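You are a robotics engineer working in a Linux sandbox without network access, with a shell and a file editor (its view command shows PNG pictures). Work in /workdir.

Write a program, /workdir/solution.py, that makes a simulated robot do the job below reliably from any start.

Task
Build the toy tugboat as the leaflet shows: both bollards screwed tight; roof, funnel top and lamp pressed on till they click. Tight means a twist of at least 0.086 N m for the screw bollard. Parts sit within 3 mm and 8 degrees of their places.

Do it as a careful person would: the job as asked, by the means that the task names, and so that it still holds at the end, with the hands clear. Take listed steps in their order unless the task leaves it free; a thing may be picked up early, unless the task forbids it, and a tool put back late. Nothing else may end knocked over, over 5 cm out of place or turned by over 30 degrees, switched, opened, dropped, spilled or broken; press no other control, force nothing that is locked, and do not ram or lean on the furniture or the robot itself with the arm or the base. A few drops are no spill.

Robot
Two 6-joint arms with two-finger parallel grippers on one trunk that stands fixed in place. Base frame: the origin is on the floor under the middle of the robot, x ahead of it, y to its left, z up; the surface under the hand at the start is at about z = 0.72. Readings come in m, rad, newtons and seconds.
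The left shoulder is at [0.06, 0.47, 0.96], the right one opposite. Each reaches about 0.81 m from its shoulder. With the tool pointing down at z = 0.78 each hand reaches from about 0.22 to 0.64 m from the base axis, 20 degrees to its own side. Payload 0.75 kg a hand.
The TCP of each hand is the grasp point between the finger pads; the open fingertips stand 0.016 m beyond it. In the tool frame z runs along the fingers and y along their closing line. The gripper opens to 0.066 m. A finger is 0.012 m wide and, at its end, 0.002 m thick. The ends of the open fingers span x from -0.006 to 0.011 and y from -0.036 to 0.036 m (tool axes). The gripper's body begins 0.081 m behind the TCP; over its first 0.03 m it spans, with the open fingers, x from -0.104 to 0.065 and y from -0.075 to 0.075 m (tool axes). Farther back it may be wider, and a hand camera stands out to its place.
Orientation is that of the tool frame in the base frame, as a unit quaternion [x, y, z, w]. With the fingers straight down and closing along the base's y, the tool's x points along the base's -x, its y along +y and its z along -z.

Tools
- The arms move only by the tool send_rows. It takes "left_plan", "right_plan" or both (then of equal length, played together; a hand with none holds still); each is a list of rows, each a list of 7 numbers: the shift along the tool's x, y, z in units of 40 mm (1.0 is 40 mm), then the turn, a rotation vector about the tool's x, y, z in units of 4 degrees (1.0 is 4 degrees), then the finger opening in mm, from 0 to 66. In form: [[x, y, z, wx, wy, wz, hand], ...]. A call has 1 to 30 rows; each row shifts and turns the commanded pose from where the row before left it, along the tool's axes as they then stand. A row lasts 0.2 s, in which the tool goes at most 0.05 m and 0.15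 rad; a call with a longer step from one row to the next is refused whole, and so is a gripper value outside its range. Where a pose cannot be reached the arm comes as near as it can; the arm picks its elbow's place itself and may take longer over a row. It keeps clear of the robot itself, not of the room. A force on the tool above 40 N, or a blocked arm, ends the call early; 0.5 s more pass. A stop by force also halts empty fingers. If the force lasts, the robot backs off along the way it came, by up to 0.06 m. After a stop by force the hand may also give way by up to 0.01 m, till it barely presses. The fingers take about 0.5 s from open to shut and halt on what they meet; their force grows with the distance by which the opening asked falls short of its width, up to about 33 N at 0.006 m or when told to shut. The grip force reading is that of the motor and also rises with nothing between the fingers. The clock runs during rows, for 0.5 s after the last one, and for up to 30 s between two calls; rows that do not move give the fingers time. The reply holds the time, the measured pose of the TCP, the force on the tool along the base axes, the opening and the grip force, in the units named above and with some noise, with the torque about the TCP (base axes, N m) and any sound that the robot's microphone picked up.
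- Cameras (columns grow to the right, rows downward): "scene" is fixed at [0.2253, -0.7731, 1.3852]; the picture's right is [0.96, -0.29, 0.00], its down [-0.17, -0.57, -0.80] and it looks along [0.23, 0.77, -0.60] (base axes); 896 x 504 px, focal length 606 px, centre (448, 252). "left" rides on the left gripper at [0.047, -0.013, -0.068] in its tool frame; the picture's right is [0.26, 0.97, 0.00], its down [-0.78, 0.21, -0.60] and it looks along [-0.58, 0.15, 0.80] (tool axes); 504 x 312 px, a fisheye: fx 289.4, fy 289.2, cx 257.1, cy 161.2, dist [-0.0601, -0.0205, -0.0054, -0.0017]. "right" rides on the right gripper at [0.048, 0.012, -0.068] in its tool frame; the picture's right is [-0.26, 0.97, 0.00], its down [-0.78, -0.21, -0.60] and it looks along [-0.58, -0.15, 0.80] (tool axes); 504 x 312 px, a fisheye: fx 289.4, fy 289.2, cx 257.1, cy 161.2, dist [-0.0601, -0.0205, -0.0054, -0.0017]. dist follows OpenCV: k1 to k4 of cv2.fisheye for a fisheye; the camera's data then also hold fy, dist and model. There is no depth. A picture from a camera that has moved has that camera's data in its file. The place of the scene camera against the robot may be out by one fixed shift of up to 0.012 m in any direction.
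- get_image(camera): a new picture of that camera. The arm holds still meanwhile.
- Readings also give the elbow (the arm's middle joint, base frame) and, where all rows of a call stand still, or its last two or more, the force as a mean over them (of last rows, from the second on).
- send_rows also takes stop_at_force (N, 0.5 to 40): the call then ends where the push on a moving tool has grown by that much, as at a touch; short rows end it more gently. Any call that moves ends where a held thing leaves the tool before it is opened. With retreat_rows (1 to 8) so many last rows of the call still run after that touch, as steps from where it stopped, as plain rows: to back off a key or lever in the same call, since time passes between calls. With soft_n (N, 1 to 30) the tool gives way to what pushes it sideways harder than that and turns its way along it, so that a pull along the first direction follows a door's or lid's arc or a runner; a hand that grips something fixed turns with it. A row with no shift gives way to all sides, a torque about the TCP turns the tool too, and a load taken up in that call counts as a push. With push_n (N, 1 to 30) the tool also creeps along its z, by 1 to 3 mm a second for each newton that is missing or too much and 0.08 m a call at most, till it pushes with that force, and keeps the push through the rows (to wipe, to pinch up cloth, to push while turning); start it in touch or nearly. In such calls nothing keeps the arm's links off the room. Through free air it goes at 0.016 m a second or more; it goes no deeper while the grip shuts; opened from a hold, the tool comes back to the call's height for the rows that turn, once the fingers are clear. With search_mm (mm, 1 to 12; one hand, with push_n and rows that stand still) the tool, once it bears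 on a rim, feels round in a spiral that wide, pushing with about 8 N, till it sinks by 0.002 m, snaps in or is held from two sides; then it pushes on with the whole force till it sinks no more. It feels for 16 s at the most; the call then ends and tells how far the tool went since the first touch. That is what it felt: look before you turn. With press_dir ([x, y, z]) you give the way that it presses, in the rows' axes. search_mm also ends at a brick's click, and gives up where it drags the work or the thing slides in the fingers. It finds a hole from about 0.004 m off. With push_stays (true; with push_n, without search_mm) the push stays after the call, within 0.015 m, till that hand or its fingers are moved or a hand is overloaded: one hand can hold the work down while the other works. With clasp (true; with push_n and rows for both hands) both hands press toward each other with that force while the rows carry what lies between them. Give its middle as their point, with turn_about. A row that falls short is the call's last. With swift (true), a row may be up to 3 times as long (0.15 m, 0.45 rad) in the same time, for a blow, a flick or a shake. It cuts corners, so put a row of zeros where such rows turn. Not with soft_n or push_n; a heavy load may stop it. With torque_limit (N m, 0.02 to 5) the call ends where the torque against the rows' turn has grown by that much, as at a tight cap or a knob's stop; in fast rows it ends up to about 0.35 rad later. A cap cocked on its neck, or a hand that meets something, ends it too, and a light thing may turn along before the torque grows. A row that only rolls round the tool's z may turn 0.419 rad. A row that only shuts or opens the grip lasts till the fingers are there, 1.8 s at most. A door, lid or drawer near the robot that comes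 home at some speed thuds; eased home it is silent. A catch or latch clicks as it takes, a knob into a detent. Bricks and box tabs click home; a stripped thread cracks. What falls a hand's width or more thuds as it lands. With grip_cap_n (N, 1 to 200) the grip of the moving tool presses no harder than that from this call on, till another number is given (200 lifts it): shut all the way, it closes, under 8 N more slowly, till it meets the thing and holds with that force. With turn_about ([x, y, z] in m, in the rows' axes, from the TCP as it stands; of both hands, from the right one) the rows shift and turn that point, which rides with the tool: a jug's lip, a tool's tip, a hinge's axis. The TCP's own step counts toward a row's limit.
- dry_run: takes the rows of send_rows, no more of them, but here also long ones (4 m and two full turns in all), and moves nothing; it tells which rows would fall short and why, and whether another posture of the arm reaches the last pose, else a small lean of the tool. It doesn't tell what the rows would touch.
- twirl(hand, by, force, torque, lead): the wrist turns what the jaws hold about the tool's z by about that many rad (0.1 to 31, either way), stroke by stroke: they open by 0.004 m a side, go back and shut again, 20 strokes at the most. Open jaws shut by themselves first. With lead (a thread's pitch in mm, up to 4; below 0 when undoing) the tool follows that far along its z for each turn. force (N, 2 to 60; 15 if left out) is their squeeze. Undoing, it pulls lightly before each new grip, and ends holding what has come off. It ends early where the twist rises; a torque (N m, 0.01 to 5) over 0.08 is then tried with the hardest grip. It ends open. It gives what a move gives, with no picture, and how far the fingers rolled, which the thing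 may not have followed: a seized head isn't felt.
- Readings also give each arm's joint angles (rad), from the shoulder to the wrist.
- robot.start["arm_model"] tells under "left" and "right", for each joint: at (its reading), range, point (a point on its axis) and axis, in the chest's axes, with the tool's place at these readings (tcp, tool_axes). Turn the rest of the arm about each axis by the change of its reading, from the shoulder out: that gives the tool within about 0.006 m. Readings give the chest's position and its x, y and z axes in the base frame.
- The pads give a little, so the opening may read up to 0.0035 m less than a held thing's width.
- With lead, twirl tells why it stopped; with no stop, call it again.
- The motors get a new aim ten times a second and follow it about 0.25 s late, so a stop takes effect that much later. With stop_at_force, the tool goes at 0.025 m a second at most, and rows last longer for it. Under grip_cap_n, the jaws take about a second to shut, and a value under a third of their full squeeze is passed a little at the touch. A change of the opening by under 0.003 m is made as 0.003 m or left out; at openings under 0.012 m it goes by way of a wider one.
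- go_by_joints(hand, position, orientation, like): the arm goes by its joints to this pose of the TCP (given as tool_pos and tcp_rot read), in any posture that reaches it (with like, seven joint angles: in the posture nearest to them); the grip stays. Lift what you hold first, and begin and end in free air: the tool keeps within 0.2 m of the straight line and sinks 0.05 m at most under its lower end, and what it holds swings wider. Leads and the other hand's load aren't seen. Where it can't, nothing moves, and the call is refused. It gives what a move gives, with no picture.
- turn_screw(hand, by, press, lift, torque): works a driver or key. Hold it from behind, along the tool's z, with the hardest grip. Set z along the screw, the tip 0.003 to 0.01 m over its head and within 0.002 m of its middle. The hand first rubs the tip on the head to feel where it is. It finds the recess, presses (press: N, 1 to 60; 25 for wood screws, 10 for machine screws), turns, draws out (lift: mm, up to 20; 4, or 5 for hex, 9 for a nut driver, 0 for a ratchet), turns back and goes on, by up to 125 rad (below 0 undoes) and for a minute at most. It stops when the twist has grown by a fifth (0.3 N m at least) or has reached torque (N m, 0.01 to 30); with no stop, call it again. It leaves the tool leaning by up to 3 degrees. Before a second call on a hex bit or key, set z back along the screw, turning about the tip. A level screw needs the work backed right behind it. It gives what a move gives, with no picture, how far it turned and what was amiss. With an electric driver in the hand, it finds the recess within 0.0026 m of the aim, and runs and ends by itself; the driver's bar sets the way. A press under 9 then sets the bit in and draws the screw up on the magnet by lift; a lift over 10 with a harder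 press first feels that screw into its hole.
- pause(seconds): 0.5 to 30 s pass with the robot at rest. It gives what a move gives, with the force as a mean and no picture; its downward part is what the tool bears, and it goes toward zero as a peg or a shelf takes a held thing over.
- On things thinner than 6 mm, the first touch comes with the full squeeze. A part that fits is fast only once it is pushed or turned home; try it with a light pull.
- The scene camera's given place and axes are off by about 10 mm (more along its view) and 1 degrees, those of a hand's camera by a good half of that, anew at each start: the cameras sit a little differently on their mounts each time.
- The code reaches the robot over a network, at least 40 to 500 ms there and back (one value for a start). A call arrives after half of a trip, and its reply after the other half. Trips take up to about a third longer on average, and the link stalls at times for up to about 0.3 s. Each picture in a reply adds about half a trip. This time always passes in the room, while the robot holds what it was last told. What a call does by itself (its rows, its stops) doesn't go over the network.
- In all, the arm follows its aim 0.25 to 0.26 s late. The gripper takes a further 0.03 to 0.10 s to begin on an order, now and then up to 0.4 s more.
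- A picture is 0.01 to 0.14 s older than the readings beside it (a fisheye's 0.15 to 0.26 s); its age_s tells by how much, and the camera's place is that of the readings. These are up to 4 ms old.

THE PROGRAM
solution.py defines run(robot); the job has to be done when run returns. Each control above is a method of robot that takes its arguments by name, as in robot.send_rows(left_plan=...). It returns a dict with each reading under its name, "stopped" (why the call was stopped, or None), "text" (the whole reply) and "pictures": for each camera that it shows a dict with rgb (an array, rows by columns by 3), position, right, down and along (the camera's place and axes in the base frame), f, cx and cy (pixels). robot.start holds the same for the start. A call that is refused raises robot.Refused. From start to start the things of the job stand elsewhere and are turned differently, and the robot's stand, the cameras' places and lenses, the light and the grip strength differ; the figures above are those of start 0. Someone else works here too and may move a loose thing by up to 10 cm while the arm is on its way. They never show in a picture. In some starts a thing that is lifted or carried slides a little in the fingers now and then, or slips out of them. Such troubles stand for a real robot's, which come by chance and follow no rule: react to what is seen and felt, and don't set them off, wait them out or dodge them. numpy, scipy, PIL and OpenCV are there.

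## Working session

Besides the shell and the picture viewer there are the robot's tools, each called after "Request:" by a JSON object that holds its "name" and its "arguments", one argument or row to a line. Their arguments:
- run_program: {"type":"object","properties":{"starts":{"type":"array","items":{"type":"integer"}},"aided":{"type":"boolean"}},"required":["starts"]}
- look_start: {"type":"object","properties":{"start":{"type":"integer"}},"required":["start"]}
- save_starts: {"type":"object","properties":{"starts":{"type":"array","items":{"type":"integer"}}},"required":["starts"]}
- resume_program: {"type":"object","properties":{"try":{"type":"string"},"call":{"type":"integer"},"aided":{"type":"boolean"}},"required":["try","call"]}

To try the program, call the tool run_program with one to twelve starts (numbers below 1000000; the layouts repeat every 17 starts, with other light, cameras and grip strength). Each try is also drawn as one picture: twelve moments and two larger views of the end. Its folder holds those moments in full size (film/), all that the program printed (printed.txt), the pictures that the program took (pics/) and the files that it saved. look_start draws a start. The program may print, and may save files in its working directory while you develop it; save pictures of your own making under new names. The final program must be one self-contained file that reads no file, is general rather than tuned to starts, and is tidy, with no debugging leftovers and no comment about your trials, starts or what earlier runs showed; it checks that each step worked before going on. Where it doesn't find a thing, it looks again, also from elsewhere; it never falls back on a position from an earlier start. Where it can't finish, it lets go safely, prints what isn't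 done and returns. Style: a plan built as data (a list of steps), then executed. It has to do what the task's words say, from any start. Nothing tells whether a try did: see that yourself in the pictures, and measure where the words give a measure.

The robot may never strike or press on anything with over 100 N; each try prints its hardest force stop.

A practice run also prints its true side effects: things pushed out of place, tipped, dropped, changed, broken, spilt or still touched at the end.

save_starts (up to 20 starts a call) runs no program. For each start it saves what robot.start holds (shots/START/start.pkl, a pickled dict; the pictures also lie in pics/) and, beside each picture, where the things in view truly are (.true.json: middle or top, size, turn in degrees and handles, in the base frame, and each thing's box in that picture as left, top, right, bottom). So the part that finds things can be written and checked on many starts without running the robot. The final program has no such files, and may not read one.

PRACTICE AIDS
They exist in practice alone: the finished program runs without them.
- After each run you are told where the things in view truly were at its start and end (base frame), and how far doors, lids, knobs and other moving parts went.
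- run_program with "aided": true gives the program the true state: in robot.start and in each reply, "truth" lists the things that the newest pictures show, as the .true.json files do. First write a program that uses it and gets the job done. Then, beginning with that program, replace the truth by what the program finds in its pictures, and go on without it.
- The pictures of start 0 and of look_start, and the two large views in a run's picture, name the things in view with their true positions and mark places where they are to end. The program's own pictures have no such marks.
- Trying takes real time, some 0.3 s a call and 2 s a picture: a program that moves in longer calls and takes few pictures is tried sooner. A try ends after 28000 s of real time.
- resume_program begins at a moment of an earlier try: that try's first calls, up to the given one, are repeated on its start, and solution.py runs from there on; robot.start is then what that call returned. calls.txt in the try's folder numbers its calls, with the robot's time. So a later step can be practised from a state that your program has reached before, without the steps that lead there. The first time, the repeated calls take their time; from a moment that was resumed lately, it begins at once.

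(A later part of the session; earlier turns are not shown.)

```bash
cd /workdir; cat src/scene.py
```

```text
from space import *
# ---------------------------------------------------------------- what the cameras tell

FLAT = np.array([30 * MM, 30 * MM, 1e-6, 1e-6, 1e-6, 1.0])
LEANING = np.array([6 * MM] * 3 + [0.2] * 3)
SLACK = np.array([0.35 * MM] * 3 + [0.002] * 3)
IN_CRADLE = np.array([1 * MM, 1 * MM, 1e-6, 1e-6, 1e-6, 0.008])
ARM_SPREAD = np.array([0.01] * 3 + [0.03] * 3 + [0.001] + [0.03] * 5)
KNUCKLES = {side: Shape().box((-32, 29), sorted((side * 9, side * 45)), (-81, -39), "finger").done() for side in (-1, 1)}


class Shot:
    """A picture with the joint angles at which it was taken."""

    def __init__(self, arm, picture):
        self.arm, self.picture, self.joints, self.opening = arm, picture, arm.joints.copy(), arm.opening
        self.slack, self.masks = np.eye(4), None
        self.slack = inverse(self.camera) @ arm.trim @ self.camera
        board = picture.board_colour()
        arm.board_colour = arm.board_colour if board is None else board
        picture.sort_hues(arm.board_colour)

    @property
    def camera(self):
        return self.arm.base @ linkage(self.joints + self.arm.zero)[2] @ self.arm.mount @ self.slack

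    def hand(self, shapes=FINGERS):
        tool = self.camera @ inverse(self.arm.mount)
        return [(shape, tool @ frame((0, side * self.opening / 2, 0))) for side, shape in shapes.items()]

    def sketch(self, bodies):
        """The distance and the hue of the bodies at every third pixel."""
        cells = np.stack(np.meshgrid(*(np.arange(1, size, 3) for size in self.picture.size)), -1)
        depth, _, _, hue = render(self.camera, bodies, self.picture.rays(cells.reshape(-1, 2)))
        return depth.reshape(cells.shape[:2]), hue.reshape(cells.shape[:2])

    def guard(self, held=False):
        """The pixels that the hand may cover; a held part is seen up to the very fingers."""
        if self.masks is None:
            masks = [np.isfinite(self.sketch(self.hand(shapes))[0]).repeat(3, 0).repeat(3, 1) for shapes in (KNUCKLES, FINGERS)]
            self.masks = [cv2.dilate(mask.astype(np.uint8), np.ones((9, 9))) > 0 for mask in (masks[0] | masks[1], masks[0])]
        return self.masks[held]

    def shows(self, point):
        seen = carry(inverse(self.camera), point)
        pixel = self.picture.project(seen)
        return seen[2] > 0 and self.picture.holds(pixel, 8) and not self.guard()[int(pixel[1]), int(pixel[0])]

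    def edges(self, parts, wanted, reach, spacing=3.0, held=False):
        bodies = [(part.shape, part.pose) for part in parts] + self.hand()
        found = expected_edges(self.picture, self.camera, bodies, [parts.index(part) for part in wanted], spacing, self.guard(held))
        return [(part, match_edges(self.picture, edges, reach)) for part, edges in zip(wanted, found) if len(edges.depth)]


def in_frame(terms, pose, target):
    """Turn derivatives by a motion in the frame `pose` into those by a motion in the frame `target`."""
    local = inverse(target) @ pose
    shift = terms[:, :3] @ local[:3, :3].T
    return np.hstack([shift, terms[:, 3:] @ local[:3, :3].T + cross(local[:3, 3], shift)])


def find_mount(arm, shots):
    """Work out how the camera sits on the hand from the outlines of the fingers."""
    shifts = (np.array(list(np.ndindex(15, 15, 19))) - (7, 7, 9)) * (2, 2, 2.5) * MM
    score, arm.mount = np.zeros(len(shifts)), arm.nominal_mount

    def outlines(shot):
        fingers = [(shape, frame((0, side * shot.opening / 2, 0))) for side, shape in FINGERS.items()]
        found = expected_edges(shot.picture, arm.mount, fingers, (0, 1), 3.0)
        return [(inverse(arm.mount) @ pose, edges.only(edges.border)) for (_, pose), edges in zip(fingers, found)]

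    for shot in shots:
        grey = np.log(shot.picture.soft.max(2) + 5)
        bright = cv2.GaussianBlur(np.clip(grey, *np.percentile(grey, (20, 50))), (0, 0), 1.5)
        for _, edges in outlines(shot):
            edges = edges.only((edges.points[:, 2] > -0.025) & (np.arange(len(edges.depth)) % 2 == 0))
            for way in (-1, 1):
                points = shot.picture.rays(edges.pixels + way * 6 * edges.normals) * edges.depth[:, None]
                cell = np.clip(shot.picture.project(points - shifts[:, None]).astype(int), 0, shot.picture.size - 1)
                score += way * bright[cell[..., 1], cell[..., 0]] @ np.sign(edges.step[:, 0])
    arm.mount = arm.nominal_mount @ frame(shifts[score.argmax()])
    prior = np.diag(np.repeat([0.01, 0.015], 3) ** -2.0)
    for reach in (12, 8, 6, 4, 3, 2, 2):
        normal, pull, fits = prior.copy(), prior @ step_of(inverse(arm.nominal_mount) @ arm.mount), []
        for shot in shots:
            for local, edges in outlines(shot):
                miss, slope, weight = edge_terms(shot.picture, local, match_edges(shot.picture, edges, reach), max(0.6, 0.35 * reach))
                slope = -in_frame(slope, local, np.eye(4))
                normal, pull = normal + slope.T @ (slope * weight[:, None]), pull + slope.T @ (weight * miss)
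                fits.extend((np.abs(miss) < 0.8) & (weight > 0))
        arm.mount = arm.mount @ nudge(-np.linalg.solve(normal, pull))
    return np.mean(fits)


def calibrate(shots, parts, loose, reaches):
    """Adjust the arms, the pictures and the loose parts together till the parts' edges fit all pictures."""
    arms = list(dict.fromkeys(shot.arm for shot in shots))
    places, size = {}, 0
    for thing, count in [(arm, 12) for arm in arms] + [(thing, 6) for thing in shots + loose]:
        places[thing], size = np.arange(size, size + count), size + count
    for reach in reaches:
        found = [(shot, part, edges) for shot in shots for part, edges in shot.edges(parts, parts, reach, 4.0 + reach / 4)]
        for scale in (max(0.8, 0.6 * reach), max(0.6, 0.3 * reach)):
            spread, pull = np.zeros(size), np.zeros(size)
            for arm in arms:
                spread[places[arm]], pull[places[arm]] = ARM_SPREAD, np.append(step_of(inverse(arm.shoulder) @ arm.base), arm.zero)
            for shot in shots:
                spread[places[shot]], pull[places[shot]] = SLACK * max(1, reach / 6), step_of(shot.slack)
            for part in loose:
                spread[places[part]] = FLAT * (0.2, 0.2, 1, 1, 1, 0.2)
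            normal, pull, chains, fits = np.diag(spread ** -2), pull / spread ** 2, {}, {shot: [0] for shot in shots}
            for shot in shots:
                axes, pivots, _ = linkage(shot.joints + shot.arm.zero)
                joints = np.hstack([cross(pivots, axes), axes])
                chains[shot] = shot.camera, np.vstack([np.eye(6), joints]).T
            for shot, part, edges in found:
                camera, chain = chains[shot]
                miss, slope, weight = edge_terms(shot.picture, inverse(camera) @ part.pose, edges, scale)
                terms = [-in_frame(slope, part.pose, shot.arm.base) @ chain, -in_frame(slope, part.pose, camera)]
                index = [places[shot.arm], places[shot]]
                if part in loose:
                    terms.append(in_frame(slope, part.pose, frame(part.pose[:3, 3])))
                    index.append(places[part])
                terms, index, weight = np.hstack(terms), np.concatenate(index), weight / max(1, reach / 3) ** 2
                normal[np.ix_(index, index)] += terms.T @ (terms * weight[:, None])
                pull[index] += terms.T @ (weight * miss)
                fits[shot].extend((np.abs(miss) < 0.8) & (weight > 0))
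            step = -np.linalg.solve(normal, pull)
            for arm in arms:
                arm.base, arm.zero = arm.base @ nudge(step[places[arm][:6]]), arm.zero + step[places[arm][6:]]
            for shot in shots:
                shot.slack = shot.slack @ nudge(step[places[shot]])
            for part in loose:
                part.pose = frame(part.pose[:3, 3] + step[places[part][:3]], rot_of(step[places[part][3:]]) @ part.pose[:3, :3])
    return np.array([np.mean(fits[shot]) for shot in shots])


def fit(shots, parts, moving, spread, reaches, about=None, held=False):
    """Move some parts as one body till their edges fit the pictures; gives the share of edges that do, and their number."""
    about = frame(moving[0].middle) if about is None else about
    first, total, fits = [part.pose for part in moving], np.zeros(6), []
    for reach in reaches:
        found = [(shot, shot.camera, part, edges) for shot in shots for part, edges in shot.edges(parts, moving, reach, 2.0, held)]
        for scale in (max(0.8, 0.6 * reach), max(0.7, 0.4 * reach), max(0.6, 0.25 * reach)):
            normal, pull, fits = np.diag(spread ** -2.0), total / spread ** 2, []
            doubt = max(1, reach / 2) * max(1, sum(len(entry[3].depth) for entry in found) / 300)
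            for shot, camera, part, edges in found:
                miss, slope, weight = edge_terms(shot.picture, inverse(camera) @ part.pose, edges, scale)
                slope, weight = in_frame(slope, part.pose, shifted(about, about[:3, :3] @ total[:3])), weight / doubt
                normal, pull = normal + slope.T @ (slope * weight[:, None]), pull + slope.T @ (weight * miss)
                fits.extend((np.abs(miss) < 0.9) & (weight > 0))
            total = total - np.linalg.solve(normal, pull)
            for part, pose in zip(moving, first):
                part.pose = about @ nudge(total) @ inverse(about) @ pose
    for part, pose in zip(moving, first):
        if part.kind.repeats == ROUND:
            part.pose = part.pose @ frame(rot=rot_z(-step_of(inverse(pose) @ part.pose)[5]))
    return np.sum(fits) / (len(fits) + 5), len(fits)


def register(shot, parts, plays, boat, spread, reaches):
    """Move the camera of a picture, the parts of the boat as one, and each known part within its play, till their edges fit.

    Gives for each part that shows the share of its edges that fit and their number, and the motion of the boat."""
    known, slack, keel = list(plays), shot.slack, frame(boat[0].middle)
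    first, middles = [part.pose for part in known], [frame(part.middle) for part in known]
    spreads = np.concatenate([spread, IN_CRADLE, *plays.values()])
    total, shares = np.zeros(len(spreads)), {}
    for reach in reaches:
        found, shares = shot.edges(parts, known, reach, 2.0), {}
        for scale in (max(0.8, 0.6 * reach), max(0.7, 0.4 * reach), max(0.6, 0.25 * reach)):
            firm = spreads ** -2.0 * np.where(np.arange(len(spreads)) < 12, 1, max(1, reach / 3) ** 2)
            normal, pull, camera = np.diag(firm), total * firm, shot.camera
            for part, edges in found:
                miss, slope, weight = edge_terms(shot.picture, inverse(camera) @ part.pose, edges, scale)
                terms = np.hstack([-in_frame(slope, part.pose, camera), in_frame(slope, part.pose, keel) * (part in boat),
                                   in_frame(slope, part.pose, frame(part.middle))])
                index = np.append(np.arange(12), np.arange(12, 18) + 6 * known.index(part))
                shares[part] = np.mean((np.abs(miss) < 0.9) & (weight > 0)), len(miss)
                weight = weight / max(1, reach / 2) / (1 + len(miss) / 150)
                normal[np.ix_(index, index)] += terms.T @ (terms * weight[:, None])
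                pull[index] += terms.T @ (weight * miss)
            total = total - np.linalg.solve(normal, pull)
            shot.slack, motion = slack @ nudge(total[:6]), keel @ nudge(total[6:12]) @ inverse(keel)
            for part, pose, middle, step in zip(known, first, middles, total.reshape(-1, 6)[2:]):
                part.pose = (motion if part in boat else np.eye(4)) @ middle @ nudge(step) @ inverse(middle) @ pose
    return shares, motion


def align(shot, parts):
    """Turn the camera of a picture till the colours of known parts roughly fall where they show."""
    _, hue = shot.sketch([(part.shape, part.pose) for part in parts])
    hue = np.where(cv2.dilate((hue >= 0).astype(np.uint8), np.ones((13, 13))) > 0, np.maximum(hue, HUE_OF["teal"]), -1)
    row, column = np.nonzero((hue >= 0) & ~shot.guard()[1::3, 1::3])
    row, column = (index[::len(index) // 1200 + 1] for index in (row, column))
    if len(row) < 200:
        return
    rays, best = shot.picture.rays(np.column_stack([column, row]) * 3 + 1), np.zeros(3)
    for step, count in ((0.03, 9), (0.01, 7)):
        turns = best + (np.array(list(np.ndindex(count, count, count))) - count // 2) * step
        pixels = shot.picture.project(rays @ Rotation.from_rotvec(turns).as_matrix())
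        cell = np.clip(pixels.astype(int), 0, shot.picture.size - 1)
        odds = shot.picture.odds[cell[..., 1] // 2, cell[..., 0] // 2, hue[row, column]]
        seen = shot.picture.holds(pixels) & ~shot.guard()[cell[..., 1], cell[..., 0]]
        best = turns[((odds * seen).sum(1) / (seen.sum(1) + 30) - 300 * (turns ** 2).sum(1)).argmax()]
    shot.slack = shot.slack @ frame(rot=rot_of(best))


class Layers:
    """What the pictures show at a few heights over a patch of the table, leaving out the parts that are known."""

    LEVELS = np.array([4, 11, 19, 32]) * MM
    patterns = {}

    def __init__(self, shots, parts, low, high, cell, floor=TABLE_TOP):
        self.low, self.cell = np.array(low), cell
        cells = tuple(((np.array(high) - low) / cell).astype(int))
        self.floor = height_map(parts, self.low, cells, cell, floor)
        flat = self.low + np.stack(np.meshgrid(*map(np.arange, cells), indexing="ij"), -1) * cell
        points = np.concatenate([np.dstack([flat, self.floor + level]).reshape(-1, 3) for level in self.LEVELS]).astype(np.float32)
        total, weight = np.zeros((len(points), len(HUES)), np.float32), np.zeros((len(points), 1), np.float32)
        for shot in shots:
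            seen = carry(inverse(shot.camera).astype(np.float32), points)
            reach = np.linalg.norm(seen, axis=1)
            index = np.flatnonzero((seen[:, 2] > 0.55 * reach) & (reach < 0.55))
            pixels = shot.picture.project(seen[index])
            inside = shot.picture.holds(pixels)
            index, pixels = index[inside], pixels[inside]
            column, row = (pixels + 0.5).astype(int).T
            depth, hue = shot.sketch([(part.shape, part.pose) for part in parts])
            known = cv2.dilate((hue[..., None] == np.arange(len(HUES))).astype(np.uint8), np.ones((3, 3)))
            known[..., HUE_OF["teal"]] = 0
            known[..., HUE_OF["steel"]] = known[..., HUE_OF["white"]] = known[..., HUE_OF["steel"]] | known[..., HUE_OF["white"]]
            share = ((depth[row // 3, column // 3] > reach[index]) & ~shot.guard()[row, column]) * (0.2 / reach[index]) ** 3
            total[index] += shot.picture.hues(pixels) * (1 - known[row // 3, column // 3]) * (share[:, None] / 255).astype(np.float32)
            weight[index, 0] += share
        self.odds = ((total @ ALIKE + 0.02 * 0.3) / (weight + 0.02)).reshape(len(self.LEVELS), *cells, -1)

    def pattern(self, kind, rest):
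        """How a part shows in the layers when it is seen from all round: a zero-mean mask for each level and hue."""
        key = kind, rest, self.cell
        if key not in self.patterns:
            corners = carry(kind.rests[rest], kind.shape.vertices)
            middle = (corners.min(0) + corners.max(0)) / 2 * (1, 1, 0)
            pose, half = shifted(kind.rests[rest], -middle), int((np.hypot(*(corners - middle).T[:2]).max() + 0.01) / self.cell)
            flat = (np.array(list(np.ndindex(2 * half + 1, 2 * half + 1))) - half) * self.cell
            masks = {}
            for k, height in enumerate(self.LEVELS[self.LEVELS < max(corners[:, 2].max() + MM, 0.005)]):
                points, shares = np.column_stack([flat, np.full(len(flat), height)]), np.zeros((len(flat), len(HUES)))
                for eye in [0.25 * UP] + [rot_z(turn * np.pi / 4) @ (0.13, 0, 0.22) for turn in range(8)]:
                    hue = render(frame(eye), [(kind.shape, pose)], unit(points - eye))[3]
                    shares += (hue[:, None] == np.arange(len(HUES))) / 9
                for hue in np.flatnonzero(shares.max(0) > 0.3):
                    mask = shares[:, hue].reshape(2 * half + 1, -1).astype(np.float32)
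                    near = cv2.dilate((shares.sum(1) > 0.4).reshape(mask.shape).astype(np.uint8),
                                      cv2.getStructuringElement(cv2.MORPH_ELLIPSE, (2 * int(0.008 / self.cell) + 1,) * 2)) > 0
                    masks[k, hue] = (mask - mask[near].mean()) * near
            scale = sum((mask ** 2).sum() for mask in masks.values())
            self.patterns[key] = pose, {which: mask / scale for which, mask in masks.items()}, half
        return self.patterns[key]

    def guesses(self, kind, rest, count):
        """The likeliest poses of a part that lies in a given way, with their scores."""
        pose, masks, half = self.pattern(kind, rest)
        on_end = abs(kind.rests[rest][2, 2]) > 0.9
        period = 360 // kind.repeats if on_end else 360
        yaws = np.arange(0, period, 15 if half * self.cell < 0.05 else 7.5 if half * self.cell < 0.1 else 5)
        best, which = np.full(self.floor.shape, -1, np.float32), np.zeros(self.floor.shape)
        for yaw in yaws:
            spin = cv2.getRotationMatrix2D((half, half), yaw, 1)
            score = sum(cv2.filter2D(self.odds[level, ..., hue], -1, cv2.warpAffine(mask, spin, mask.shape))
                        for (level, hue), mask in masks.items())
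            which[score > best], best = yaw, np.maximum(best, score)
        best *= np.where(self.floor > TABLE_TOP + MM, 1, 0.7)
        found = []
        for _ in range(count):
            cell = np.unravel_index(best.argmax(), best.shape)
            around = tuple(slice(max(k - half // 2, 0), k + half // 2 + 1) for k in cell)
            place = (*(self.low + np.array(cell) * self.cell), np.percentile(self.floor[around], 60))
            found.append((float(best[cell]), frame(place, rot_z(np.radians(which[cell]))) @ pose))
            best[around] = -1
        return found


def nearest(shots, point, count):
    return sorted((shot for shot in shots if shot.shows(point)), key=lambda shot: np.linalg.norm(shot.camera[:3, 3] - point))[:count]


def around(parts, part):
    """The parts that may hide or back a part, and the part itself."""
    return [other for other in parts if other is not part and
            np.linalg.norm(other.middle - part.middle) < other.shape.radius + part.shape.radius + 0.08] + [part]


def agreement(shots, parts, part):
    """How well the pictures show the part's colours where it should show."""
    odds, bodies = [], [(other.shape, other.pose) for other in parts]
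    for shot in shots:
        corners = shot.picture.project(carry(inverse(shot.camera) @ part.pose, part.shape.vertices))
        low, high = np.maximum(corners.min(0), 0), np.minimum(corners.max(0), shot.picture.size - 1)
        pixels = low + np.array(list(np.ndindex(22, 22))) / 21 * np.maximum(high - low, 0)
        pixels = pixels[shot.picture.holds(pixels)]
        _, owner, _, hue = render(shot.camera, bodies + shot.hand(), shot.picture.rays(pixels))
        mine = (owner == parts.index(part)) & (hue >= 0)
        shown = shot.picture.hues(pixels[mine]) @ ALIKE / 255
        odds.extend(shown[np.arange(mine.sum()), hue[mine]])
    return np.sum(odds) / (len(odds) + 10)


def swivelled(shots, part, pose):
    """A part's pose and, if the part can swivel, that pose turned till its outer end falls on its colour in the pictures."""
    if not part.kind.swivels:
        return [pose]
    points = part.shape.skin(2 * MM)
    points = points[points[:, 0] > part.shape.high[0] / 2]
    poses = [pose @ frame(rot=rot_z(angle)) for angle in np.radians(range(0, 360, 2))]
    shown = [sum(shot.picture.hues(shot.picture.project(carry(inverse(shot.camera) @ each, points)))[:, part.shape.paints[0]].mean()
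                 for shot in shots) for each in poses]
    return [pose, poses[np.argmax(shown)]]


def merit(shots, parts, part, spread, reaches=(8, 5, 3, 2)):
    """Fit a part to the pictures; gives how well it then suits them, and how many of its edge points should show."""
    company = around(parts, part)
    share, count = fit(shots, company, [part], spread, reaches)
    return share + 0.5 * agreement(shots, company, part), count


def propped(shots, known, layers, kind):
    """The poses, whatever they lean on, in which a part best covers its colours in the pictures; they are bred in a few flocks."""
    draw, shape, views = np.random.default_rng(0), kind.shape, []
    corners = shape.vertices[shape.quads]
    areas = np.linalg.norm(cross(corners[:, 2] - corners[:, 0], corners[:, 3] - corners[:, 1]), axis=1) * (shape.paints >= 0)
    faces = np.searchsorted(np.cumsum(areas), np.linspace(0, areas.sum(), 302)[1:-1])
    blend = np.einsum("pi,pj->pij", *(np.column_stack([share, 1 - share]) for share in draw.random((2, len(faces)))))
    points = np.einsum("pk,pkd->pd", blend.reshape(-1, 4), corners[faces][:, [0, 1, 3, 2]]) - shape.middle
    for shot in shots:
        depth, hue = shot.sketch([(part.shape, part.pose) for part in known])
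        odds = shot.picture.hues(np.argwhere(depth > 0)[:, ::-1] * 3 + 1).reshape(*depth.shape, -1) @ ALIKE / 255
        due = np.where(np.isfinite(depth), hue, HUE_OF["white"])[..., None] == np.arange(len(HUES))
        gain = odds - (odds * cv2.dilate(due.astype(np.uint8), np.ones((3, 3)))).max(2, keepdims=True) - 0.1
        views.append((shot.picture, inverse(shot.camera), np.where(shot.guard()[1::3, 1::3], 0, depth + 4 * MM), gain))

    def scores(placed, normals, paints):
        cell = np.clip(((placed[..., :2] - layers.low) / layers.cell).astype(int), 0, np.array(layers.floor.shape) - 1)
        total = -1.0 * (placed[..., 2] < layers.floor[cell[..., 0], cell[..., 1]] - 4 * MM)
        for picture, view, depth, gain in views:
            seen = carry(view, placed)
            pixels, reach = picture.project(seen), np.linalg.norm(seen, axis=-1)
            column, row = np.moveaxis(np.clip(pixels, 0, picture.size - 1).astype(int) // 3, -1, 0)
            facing = 1 if normals is None else np.maximum(-(normals @ view[:3, :3].T * seen).sum(-1) / reach, 0)
            total = total + gain[row, column, paints] * facing * (picture.holds(pixels) & (reach < depth[row, column]))
        return total

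    spots = draw.uniform((*layers.low, TABLE_TOP), (*(layers.low + np.array(layers.floor.shape) * layers.cell), BOARD_TOP + 0.11), (60000, 3))
    spots = spots[np.argsort(-scores(spots[:, None], None, np.unique(shape.paints[faces])).max(1))[:int(8000 * shape.radius)]]
    for _ in range(6):
        places, turns = draw.choice(spots, 500), Rotation.from_quat(draw.normal(size=(500, 4))).as_matrix()
        for stride in np.geomspace(0.5, 0.04, 18):
            across = turns.transpose(0, 2, 1)
            totals = scores(points @ across + places[:, None], shape.normals[faces] @ across, shape.paints[faces]).sum(1)
            totals -= 500 * (len(kind.rests) == 1) * (turns[:, 2, 2] < 0.3)
            best, strides = np.argsort(-totals)[:12].repeat(10), stride * (np.arange(120) % 10 / 9)[:, None]
            places = places[best] + draw.normal(size=(120, 3)) * strides * min(shape.radius, 0.06) * 0.6
            turns = Rotation.from_rotvec(draw.normal(size=(120, 3)) * strides * 1.5).as_matrix() @ turns[best]
        yield totals.max(), frame(places[0], turns[0]) @ frame(-shape.middle)
```

```bash
cd /workdir; cat src/bench.py src/steps.py
```

```text
from scene import *
# ---------------------------------------------------------------- what stands on the table

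ROUGH = np.array([30 * MM, 30 * MM, 10 * MM, 0.04, 0.04, 0.3])
NEARBY = FLAT * (0.2, 0.2, 1, 1, 1, 0.3)
DRIFT = np.array([1.2 * MM] * 3 + [0.006] * 3)
OVERVIEWS = ((0.29, -5, 66), (0.33, 5, 30), (0.33, 5, 10), (0.38, 14, 66))
SURVEY = ((-0.1, 0.05), (0.07, 0.07), (0.04, 0.25), (-0.15, 0.25))
BOARD_IN_HULL = frame((-0.018, -0.06, 0))
UNKNOWN = Part(Kind("unknown", Shape().box((0, 800), (-600, 600), (0, 90), "table")), frame((0.1, 0, BOARD_TOP)))
PLAIN, SURE, FAIR, LIKELY = 1.0, 0.9, 0.78, 0.68
NOTHING, END_FOR_END = np.zeros((0, 3)), frame(rot=rot_z(np.pi))


def overlap(one, other):
    """Whether the middle of either part lies within the other."""
    inside = [carry(inverse(a.pose), b.middle) for a, b in ((one, other), (other, one))]
    return any(((point > part.shape.low - 2 * MM) & (point < part.shape.high + 2 * MM)).all()
               for point, part in zip(inside, (one, other)) if part.shape.radius < 0.1)


def play(part):
    """How far a part may stand from where it is thought to be."""
    turn = 0.35 * MM / part.shape.radius
    if part.kind in (HULL, BOARD):
        return np.array([0.15 * MM] * 3 + [turn / 2] * 3)
    return np.array([0.5 * MM, 0.5 * MM, 0.3 * MM, turn, turn, turn]) * (1 if part.fitted else (1, 1, 0.7, 0.3, 0.3, 1))


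def suspects(layers, shots, known, kind, rest, count, usual):
    """Places where parts of this kind may lie in this way, flat as usual or leaning on something, each with its merit."""
    on_end, found = abs(kind.rests[rest][2, 2]) > 0.9, []
    turns = (0, np.pi) if kind.repeats == 1 or not on_end else (0, QUARTER) if kind.repeats == 2 else (0,)
    for score, pose in layers.guesses(kind, rest, count + 6):
        if score < 0.1 or len(found) > count and sum(worth > SURE for worth, _ in found) >= count:
            break
        parts = [Part(kind, spun(pose, turn, carry(pose, kind.shape.middle))) for turn in turns]
        trials = [(merit(nearest(shots, part.middle, 5), known, part, NEARBY)[0], part) for part in parts]
        worth, part = max(trials, key=lambda trial: trial[0])
        if 0.3 < worth < 1.05 and not usual:
            leaning = Part(kind, part.pose)
            better = merit(nearest(shots, part.middle, 5), known, leaning, LEANING, (12, 8, 6, 5, 3, 2))[0] - 0.15
            worth, part = (better, leaning) if better > worth else (worth, part)
        found.append((worth, part))
    return found


def leaners(layers, shots, known, kind):
    """Places where a part of this kind may lie propped on something, each with its merit."""
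    found, big = [], kind is DECK_PLATE
    for score, pose in sorted(propped(shots, known, layers, kind), key=lambda flock: -flock[0])[:4]:
        for way in (pose, pose @ END_FOR_END)[:(score > 10) * (2 if kind in (DECK_PLATE, CABIN_BOX) else 1)]:
            part = Part(kind, way)
            worth, count = merit(shots, known, part, LEANING * np.repeat([1 + 2 * big, 1], 3), (26, 20) * big + (14, 10, 6, 3, 2))
            found.append((worth - 0.15 - 0.2 * (count < 70), part))
    return found


class Bench:
    """All that is known of the things on the table, and the moves that serve to look at them."""

    def __init__(self, link):
        self.arms, self.parts, self.missing = link.arms, [], list(KIT)
        self.hull, self.board, self.leads, self.ghosts = None, None, [], []

    def loose(self, kind):
        return [part for part in self.parts if part.kind is kind and not part.fitted]

    def leaflet_foot(self, along):
        """How far ahead the leaflet may begin at some places along the table: behind the hull, and behind any part that lies there."""
        x, y = self.hull.pose[:2, 3] + (0.14, 0.05) if self.hull else (0.6, 0)
        foot = np.where(np.abs(along - y) < 0.3, x, 1.0)
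        for part in self.parts:
            if not part.fitted and part.middle[0] > x - 0.025:
                foot = np.maximum(foot, (part.middle[0] + part.shape.radius + 0.015) * (np.abs(along - part.middle[1]) < 0.08))
        return foot

    def ground(self, *without, wary=False, coming=()):
        """The free space; a wary one also keeps above anything that has not been found."""
        return Ground([part for part in self.parts if part not in without] + [UNKNOWN] * wary + list(coming), self.leaflet_foot)

    def travel(self, arm, joints, ground, load=NOTHING):
        """Take an arm, with the points of its load, to some joint angles; the other one makes way first."""
        other = self.arms[arm is self.arms[0]]
        if np.abs(other.joints - other.rest).max() > 0.1:
            self.park(other)
        self.go(arm, joints, ground, load)

    def climb(self, arm):
        """Raise an empty hand over all that may stand on the table unseen."""
        short = BOARD_TOP + UNKNOWN.shape.high[2] + 0.015 - carry(arm.pose, hand_points(arm, arm.opening))[:, 2].min()
        if short > 0.01:
            self.go(arm, raised(arm, arm.joints, arm.pose[2, 3] + short), self.ground())

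    def park(self, arm):
        if self.missing:
            self.climb(arm)
        self.go(arm, arm.rest, self.ground(wary=bool(self.missing)))

    def go(self, arm, joints, ground, load=NOTHING):
        """Take an arm to some joint angles; fingers that are to open wider do so only at the end."""
        arm.trim, grip = np.eye(4), arm.grip
        points = np.concatenate([hand_points(arm, arm.opening if len(load) else min(grip, arm.opening)), load])
        if np.abs(joints - arm.joints).max() > 2e-3:
            path = low_route(arm, ground, joints, points) if len(load) else None
            if path is None:
                stops = route(arm, ground, joints, points)
                path = np.concatenate([arm.path_to(a, b) for a, b in zip(stops, stops[1:])])
            else: note('  low route', len(path), np.array([arm.pose_at(q)[2, 3] - BOARD_TOP for q in path[::2]]) / MM)  #DEV
            arm.get_in_step()
            arm.grip = grip if grip < arm.opening + 3 * MM else arm.opening
            arm.follow(path, settle=2)
        arm.set_grip(grip)

    def look(self, arm, *doubtful, spread=DRIFT, host=None):
        """Take a picture, and correct the arm's reading by the parts in it that are not in doubt.

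        The places of the boat and of the `host` are corrected too, and a loose part that is plainly not there counts as lost."""
        shot, poses = Shot(arm, arm.photograph()), {part: part.pose for part in self.parts}
        boat = [part for part in self.parts if part.fitted and part is not self.board]
        plays = {part: play(part) for part in self.parts if part not in doubtful}
        shares, motion = register(shot, self.parts, plays, boat, spread, (8, 4, 2))
        shot.shares = {part: share for part, (share, count) in shares.items() if count >= 40}
        shot.moved = step_of(inverse(motion @ poses[host]) @ host.pose) if host else None  #DEV
        for part, pose in poses.items():
            part.pose = part.pose if part is host else motion @ pose if part in boat else pose
        shot.moved = shot.moved, 'boat', step_of(inverse(self.board.pose @ inverse(BOARD_IN_HULL)) @ self.hull.pose)[[0, 1, 5]] / (MM, MM, np.pi / 180)  #DEV
        arm.trim = shot.camera @ inverse(arm.mount) @ inverse(arm.pose) @ arm.trim
        shot.quality = np.median(list(shot.shares.values()) or [0])  #DEV
        if np.median(list(shot.shares.values()) or [0]) > 0.45:
            for part, share in shot.shares.items():
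                if share < 0.2 and not part.fitted and agreement([shot], around(self.parts, part), part) < 0.12:
                    note('  audit', part.kind.name, share, shot)  #DEV
                    self.lose(part)
        return shot

    def visit(self, arm, target, distances):
        """Bring the camera before a spot from several sides in turn."""
        ground, eyes = self.ground(wary=True), []
        self.climb(arm)
        for distance in distances:
            for further in (0.0, 0.04, 0.08, 0.13):
                joints = viewpoint(arm, ground, target, distance + further, eyes)
                if joints is not None:
                    arm.grip = WIDE_OPEN
                    self.travel(arm, joints, ground)
                    eyes.append((arm.pose @ arm.mount)[:3, 3])
                    yield
                    break

    def overview(self, arm, aside=0.0):
        shots = []
        for x, tilt, opening in OVERVIEWS:
            pose = frame((x, (aside - 0.03) * arm.mirror, 1.04), tool_turn(0, np.radians(tilt)))
            if not shots or np.abs(arm.joints_at(pose) - arm.joints).max() > 0.05:
                self.travel(arm, arm.joints_at(pose), self.ground(wary=True))
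            arm.set_grip(opening * MM)
            shots.append(Shot(arm, arm.photograph()))
        return shots

    def find_big(self, kind, shots, layers):
        """Find the hull or the deck in pictures that do not yet agree with each other."""
        pose, trials = layers.guesses(kind, 0, 1)[0][1], []
        for turn in (0, np.pi):
            parts = [Part(kind, spun(pose, turn, pose[:3, 3])) for _ in shots]
            scores = [np.prod(fit([shot], [part], [part], ROUGH, (20, 14, 10, 6, 3, 2))) for shot, part in zip(shots, parts)]
            trials.append((sum(scores), parts[np.argmax(scores)].pose))
        pose = max(trials, key=lambda trial: trial[0])[1]
        return Part(kind, frame((*pose[:2, 3], BOARD_TOP), rot_z(heading(pose))))

    def get_bearings(self, arm):
        """Calibrate an arm on the hull and the deck, from another place if they do not show well."""
        for aside in (0.0, -0.08, 0.06):
            arm.base, arm.zero = arm.shoulder.copy(), np.zeros(6)
            shots, parts = self.overview(arm, aside), self.parts
            if find_mount(arm, shots) < 0.5:
                continue
            if not parts:
                layers = Layers(shots, [], (0.1, -0.4), (0.75, 0.4), 4 * MM, BOARD_TOP)
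                parts = [self.find_big(kind, shots, layers) for kind in (HULL, DECK_PLATE)]
            for shot in shots:
                align(shot, parts)
            if np.median(calibrate(shots, parts, [] if self.parts else parts, (20, 14, 10, 7, 5, 3))) > 0.45:
                self.parts, self.hull, self.hull.fitted = parts, parts[0], True
                return shots
        raise Setback("the hull and the deck do not show")

    def survey(self):
        """Look the whole table over with both hands, calibrating them on the way, and find the parts."""
        self.parts, self.missing, self.hull, everything = [], list(KIT), None, []
        for arm in self.arms:
            shots = self.get_bearings(arm)
            for count, (ahead, aside) in enumerate(SURVEY):
                for _ in self.visit(arm, self.hull.pose[:3, 3] + (ahead, 0.015 - aside * arm.mirror, 0.01), (0.28, 0.22)):
                    shots.append(Shot(arm, arm.photograph()))
                    if count < 2:
                        align(shots[-1], self.parts)
                        calibrate(shots, self.parts, [], (10, 5))
            everything += shots
        calibrate(everything, self.parts, self.parts, (8, 5, 3))
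        self.board = Part(BOARD, self.hull.pose @ BOARD_IN_HULL)
        self.board.fitted = True
        self.parts.append(self.board)
        middle = self.hull.pose[:2, 3]
        for usual in (True, False):
            doubtful = self.search(everything, middle - (0.3, 0.42), middle + (0.2, 0.45), SURE, usual)
        calibrate(everything, self.parts, self.parts, (5, 3, 2))
        self.check(doubtful)
        self.seek(everywhere=True)

    def search(self, shots, low, high, least, usual=False, fallen=False):
        """Find missing parts in pictures of a patch of the table; gives the doubtful finds.

        They lie as they usually do, or flat in any way; if they have `fallen`, they may also lie propped on something."""
        if not self.missing or not shots:
            return []
        layers, doubtful = Layers(shots, self.parts, low, high, 2 * MM), []
        found = [suspect for kind in dict.fromkeys(self.missing) for rest in range(len(kind.rests))
                 if kind is not DECK_PLATE and (not usual or rest == (kind is LAMP))
                 for suspect in suspects(layers, shots, self.parts, kind, rest, self.missing.count(kind), usual)]
        for kind in dict.fromkeys(self.missing if fallen else ()):
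            if all(worth < PLAIN for worth, part in found if part.kind is kind):
                found += leaners(layers, shots, self.parts, kind)
        found = [(worth, part) for worth, part in found if worth > PLAIN or not self.haunts(part)]
        for worth, part in sorted(found, key=lambda suspect: -suspect[0]):
            if worth > LIKELY - 0.15 and part.kind in self.missing and not any(overlap(part, other) for other in self.parts + doubtful):
                if worth > least:
                    part.merit = worth  #DEV
                    note('  found', part.kind.name, worth, part.middle / MM, np.degrees(lean(part.pose)))  #DEV
                    self.add(part)
                else:
                    note('  doubtful', part.kind.name, worth, part.middle / MM, np.degrees(lean(part.pose)))  #DEV
                    doubtful.append(part)
        return doubtful

    def search_round(self, spot, reach, distances, least):
        arms = self.arms[::1 if spot[1] < 0 else -1]
        for arm in arms:
            shots = [self.look(arm) for _ in self.visit(arm, spot, distances)]
            note('  seek', spot / MM, [kind.name for kind in self.missing], *shots)  #DEV
            if len(shots) > 1:
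                return self.search(shots, spot[:2] - reach, spot[:2] + reach, least, fallen=True)
        return []

    def check(self, doubtful):
        """Take a close look at the likeliest of some doubtful finds."""
        for part in doubtful[:3]:
            if part.kind in self.missing:
                self.search_round(part.middle, part.shape.radius + 0.04, (0.2, 0.18, 0.18), FAIR)

    def seek(self, everywhere=False):
        """Look for the missing parts where they were last seen, and then, if asked, all over the table."""
        spots = [self.hull.pose[:3, 3] + (x, y, 0.01) for y in (0.1, -0.08, 0.29, -0.27) for x in (-0.13, 0.07)] * everywhere
        while self.missing and (self.leads or spots):
            self.check(self.search_round((self.leads or spots).pop(0), 0.15, (0.28, 0.24, 0.22), SURE))
        self.leads = []
        for ghost in self.ghosts[::-1] * everywhere:
            if ghost.kind in self.missing:
                self.add(ghost)

    def haunts(self, part):
        """Whether a part lies where an earlier find could not be gripped, which may have been a picture on the leaflet."""
        return any(ghost.kind is part.kind and overlap(part, ghost) for ghost in self.ghosts)

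    def add(self, part):
        self.missing.remove(part.kind)
        self.parts.append(part)

    def lose(self, part, spot=None):
        """Forget where a part is, and note where to look for it first."""
        if part in self.parts:
            self.parts.remove(part)
            self.missing.append(part.kind)
            self.leads.append(np.append((part.middle if spot is None else spot)[:2], BOARD_TOP + 0.015))
from plan import *
# ---------------------------------------------------------------- the plan

class Step:
    """A part to be fitted: on which part and where, how deep it goes in, and which of its points have to meet."""

    def __init__(self, name, kind, host, at, depth, fasten=None, marks=((0, 0, 0),), yaw=0.0, rests=0.0, wobbly=False):
        self.name, self.kind, self.host, self.fasten, self.rests, self.wobbly = name, kind, host, fasten, rests * MM, wobbly
        self.offset, self.depth, self.marks = frame(np.array(at) * MM, rot_z(yaw)), depth * MM, np.array(marks) * MM


def corners(length, width):
    return level(oblong(length, width), 0)


STEPS = [
    Step("aft ballast weight", WEIGHT, "hull", (POCKETS[0], 0, FLOOR), 4.4, marks=corners(14, 14)),
    Step("fore ballast weight", WEIGHT, "hull", (POCKETS[1], 0, FLOOR), 4.4, marks=corners(14, 14)),
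    Step("deck", DECK_PLATE, "hull", (-0.75, 0, RIM + 0.3), 20.2, marks=[(x, 0, 0) for x in HOLES]),
    Step("aft bollard", BOLLARD, "hull", (STUDS[0], 0, 49.7), 14.2, "screw", rests=7.2),
    Step("fore bollard", BOLLARD, "hull", (STUDS[1], 0, 49.7), 14.2, "screw", rests=7.2),
    Step("port barrel", BARREL, "deck", (*CUP, DECK), 6.4),
    Step("starboard barrel", BARREL, "deck", (CUP[0], -CUP[1], DECK), 6.4),
    Step("port life ring", LIFE_RING, "deck", (*PEG, DECK), 11.1),
    Step("starboard life ring", LIFE_RING, "deck", (PEG[0], -PEG[1], DECK), 11.1),
    Step("cabin", CABIN_BOX, "deck", (0.15, 0, DECK), 12.6, marks=corners(45, 23)),
    Step("lower red funnel ring", RED_RING, "cabin", (POST, 0, 36.3), 50.5),
    Step("white funnel ring", WHITE_RING, "cabin", (POST, 0, 50.3), 36.5),
    Step("upper red funnel ring", RED_RING, "cabin", (POST, 0, 64.3), 22.5),
    Step("funnel top", FUNNEL_TOP, "cabin", (POST, 0, 78.5), 8.3, "press", rests=1.5),
    Step("wheelhouse", WHEELHOUSE, "cabin", (26.95, 0, 36.3), 6.2, marks=corners(16, 19)),
    Step("roof", ROOF_PLATE, "wheelhouse", (0, 0, 31.6), 3.8, "press", corners(18, 21), rests=1.4),
    Step("mast", MAST, "roof", (0, 0, 11.1), 11.2),
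    Step("pennant", PENNANT, "mast", (0, 0, 26), 40.7, yaw=np.pi),
    Step("lamp", LAMP, "mast", (0, 0, 58.2), 8.5, "press", rests=1.7, wobbly=True),
    Step("paddle wheel", WHEEL, "hull", FORK, 27.0, marks=[(0, y, 0) for y in (-27, 27)]),
]
```

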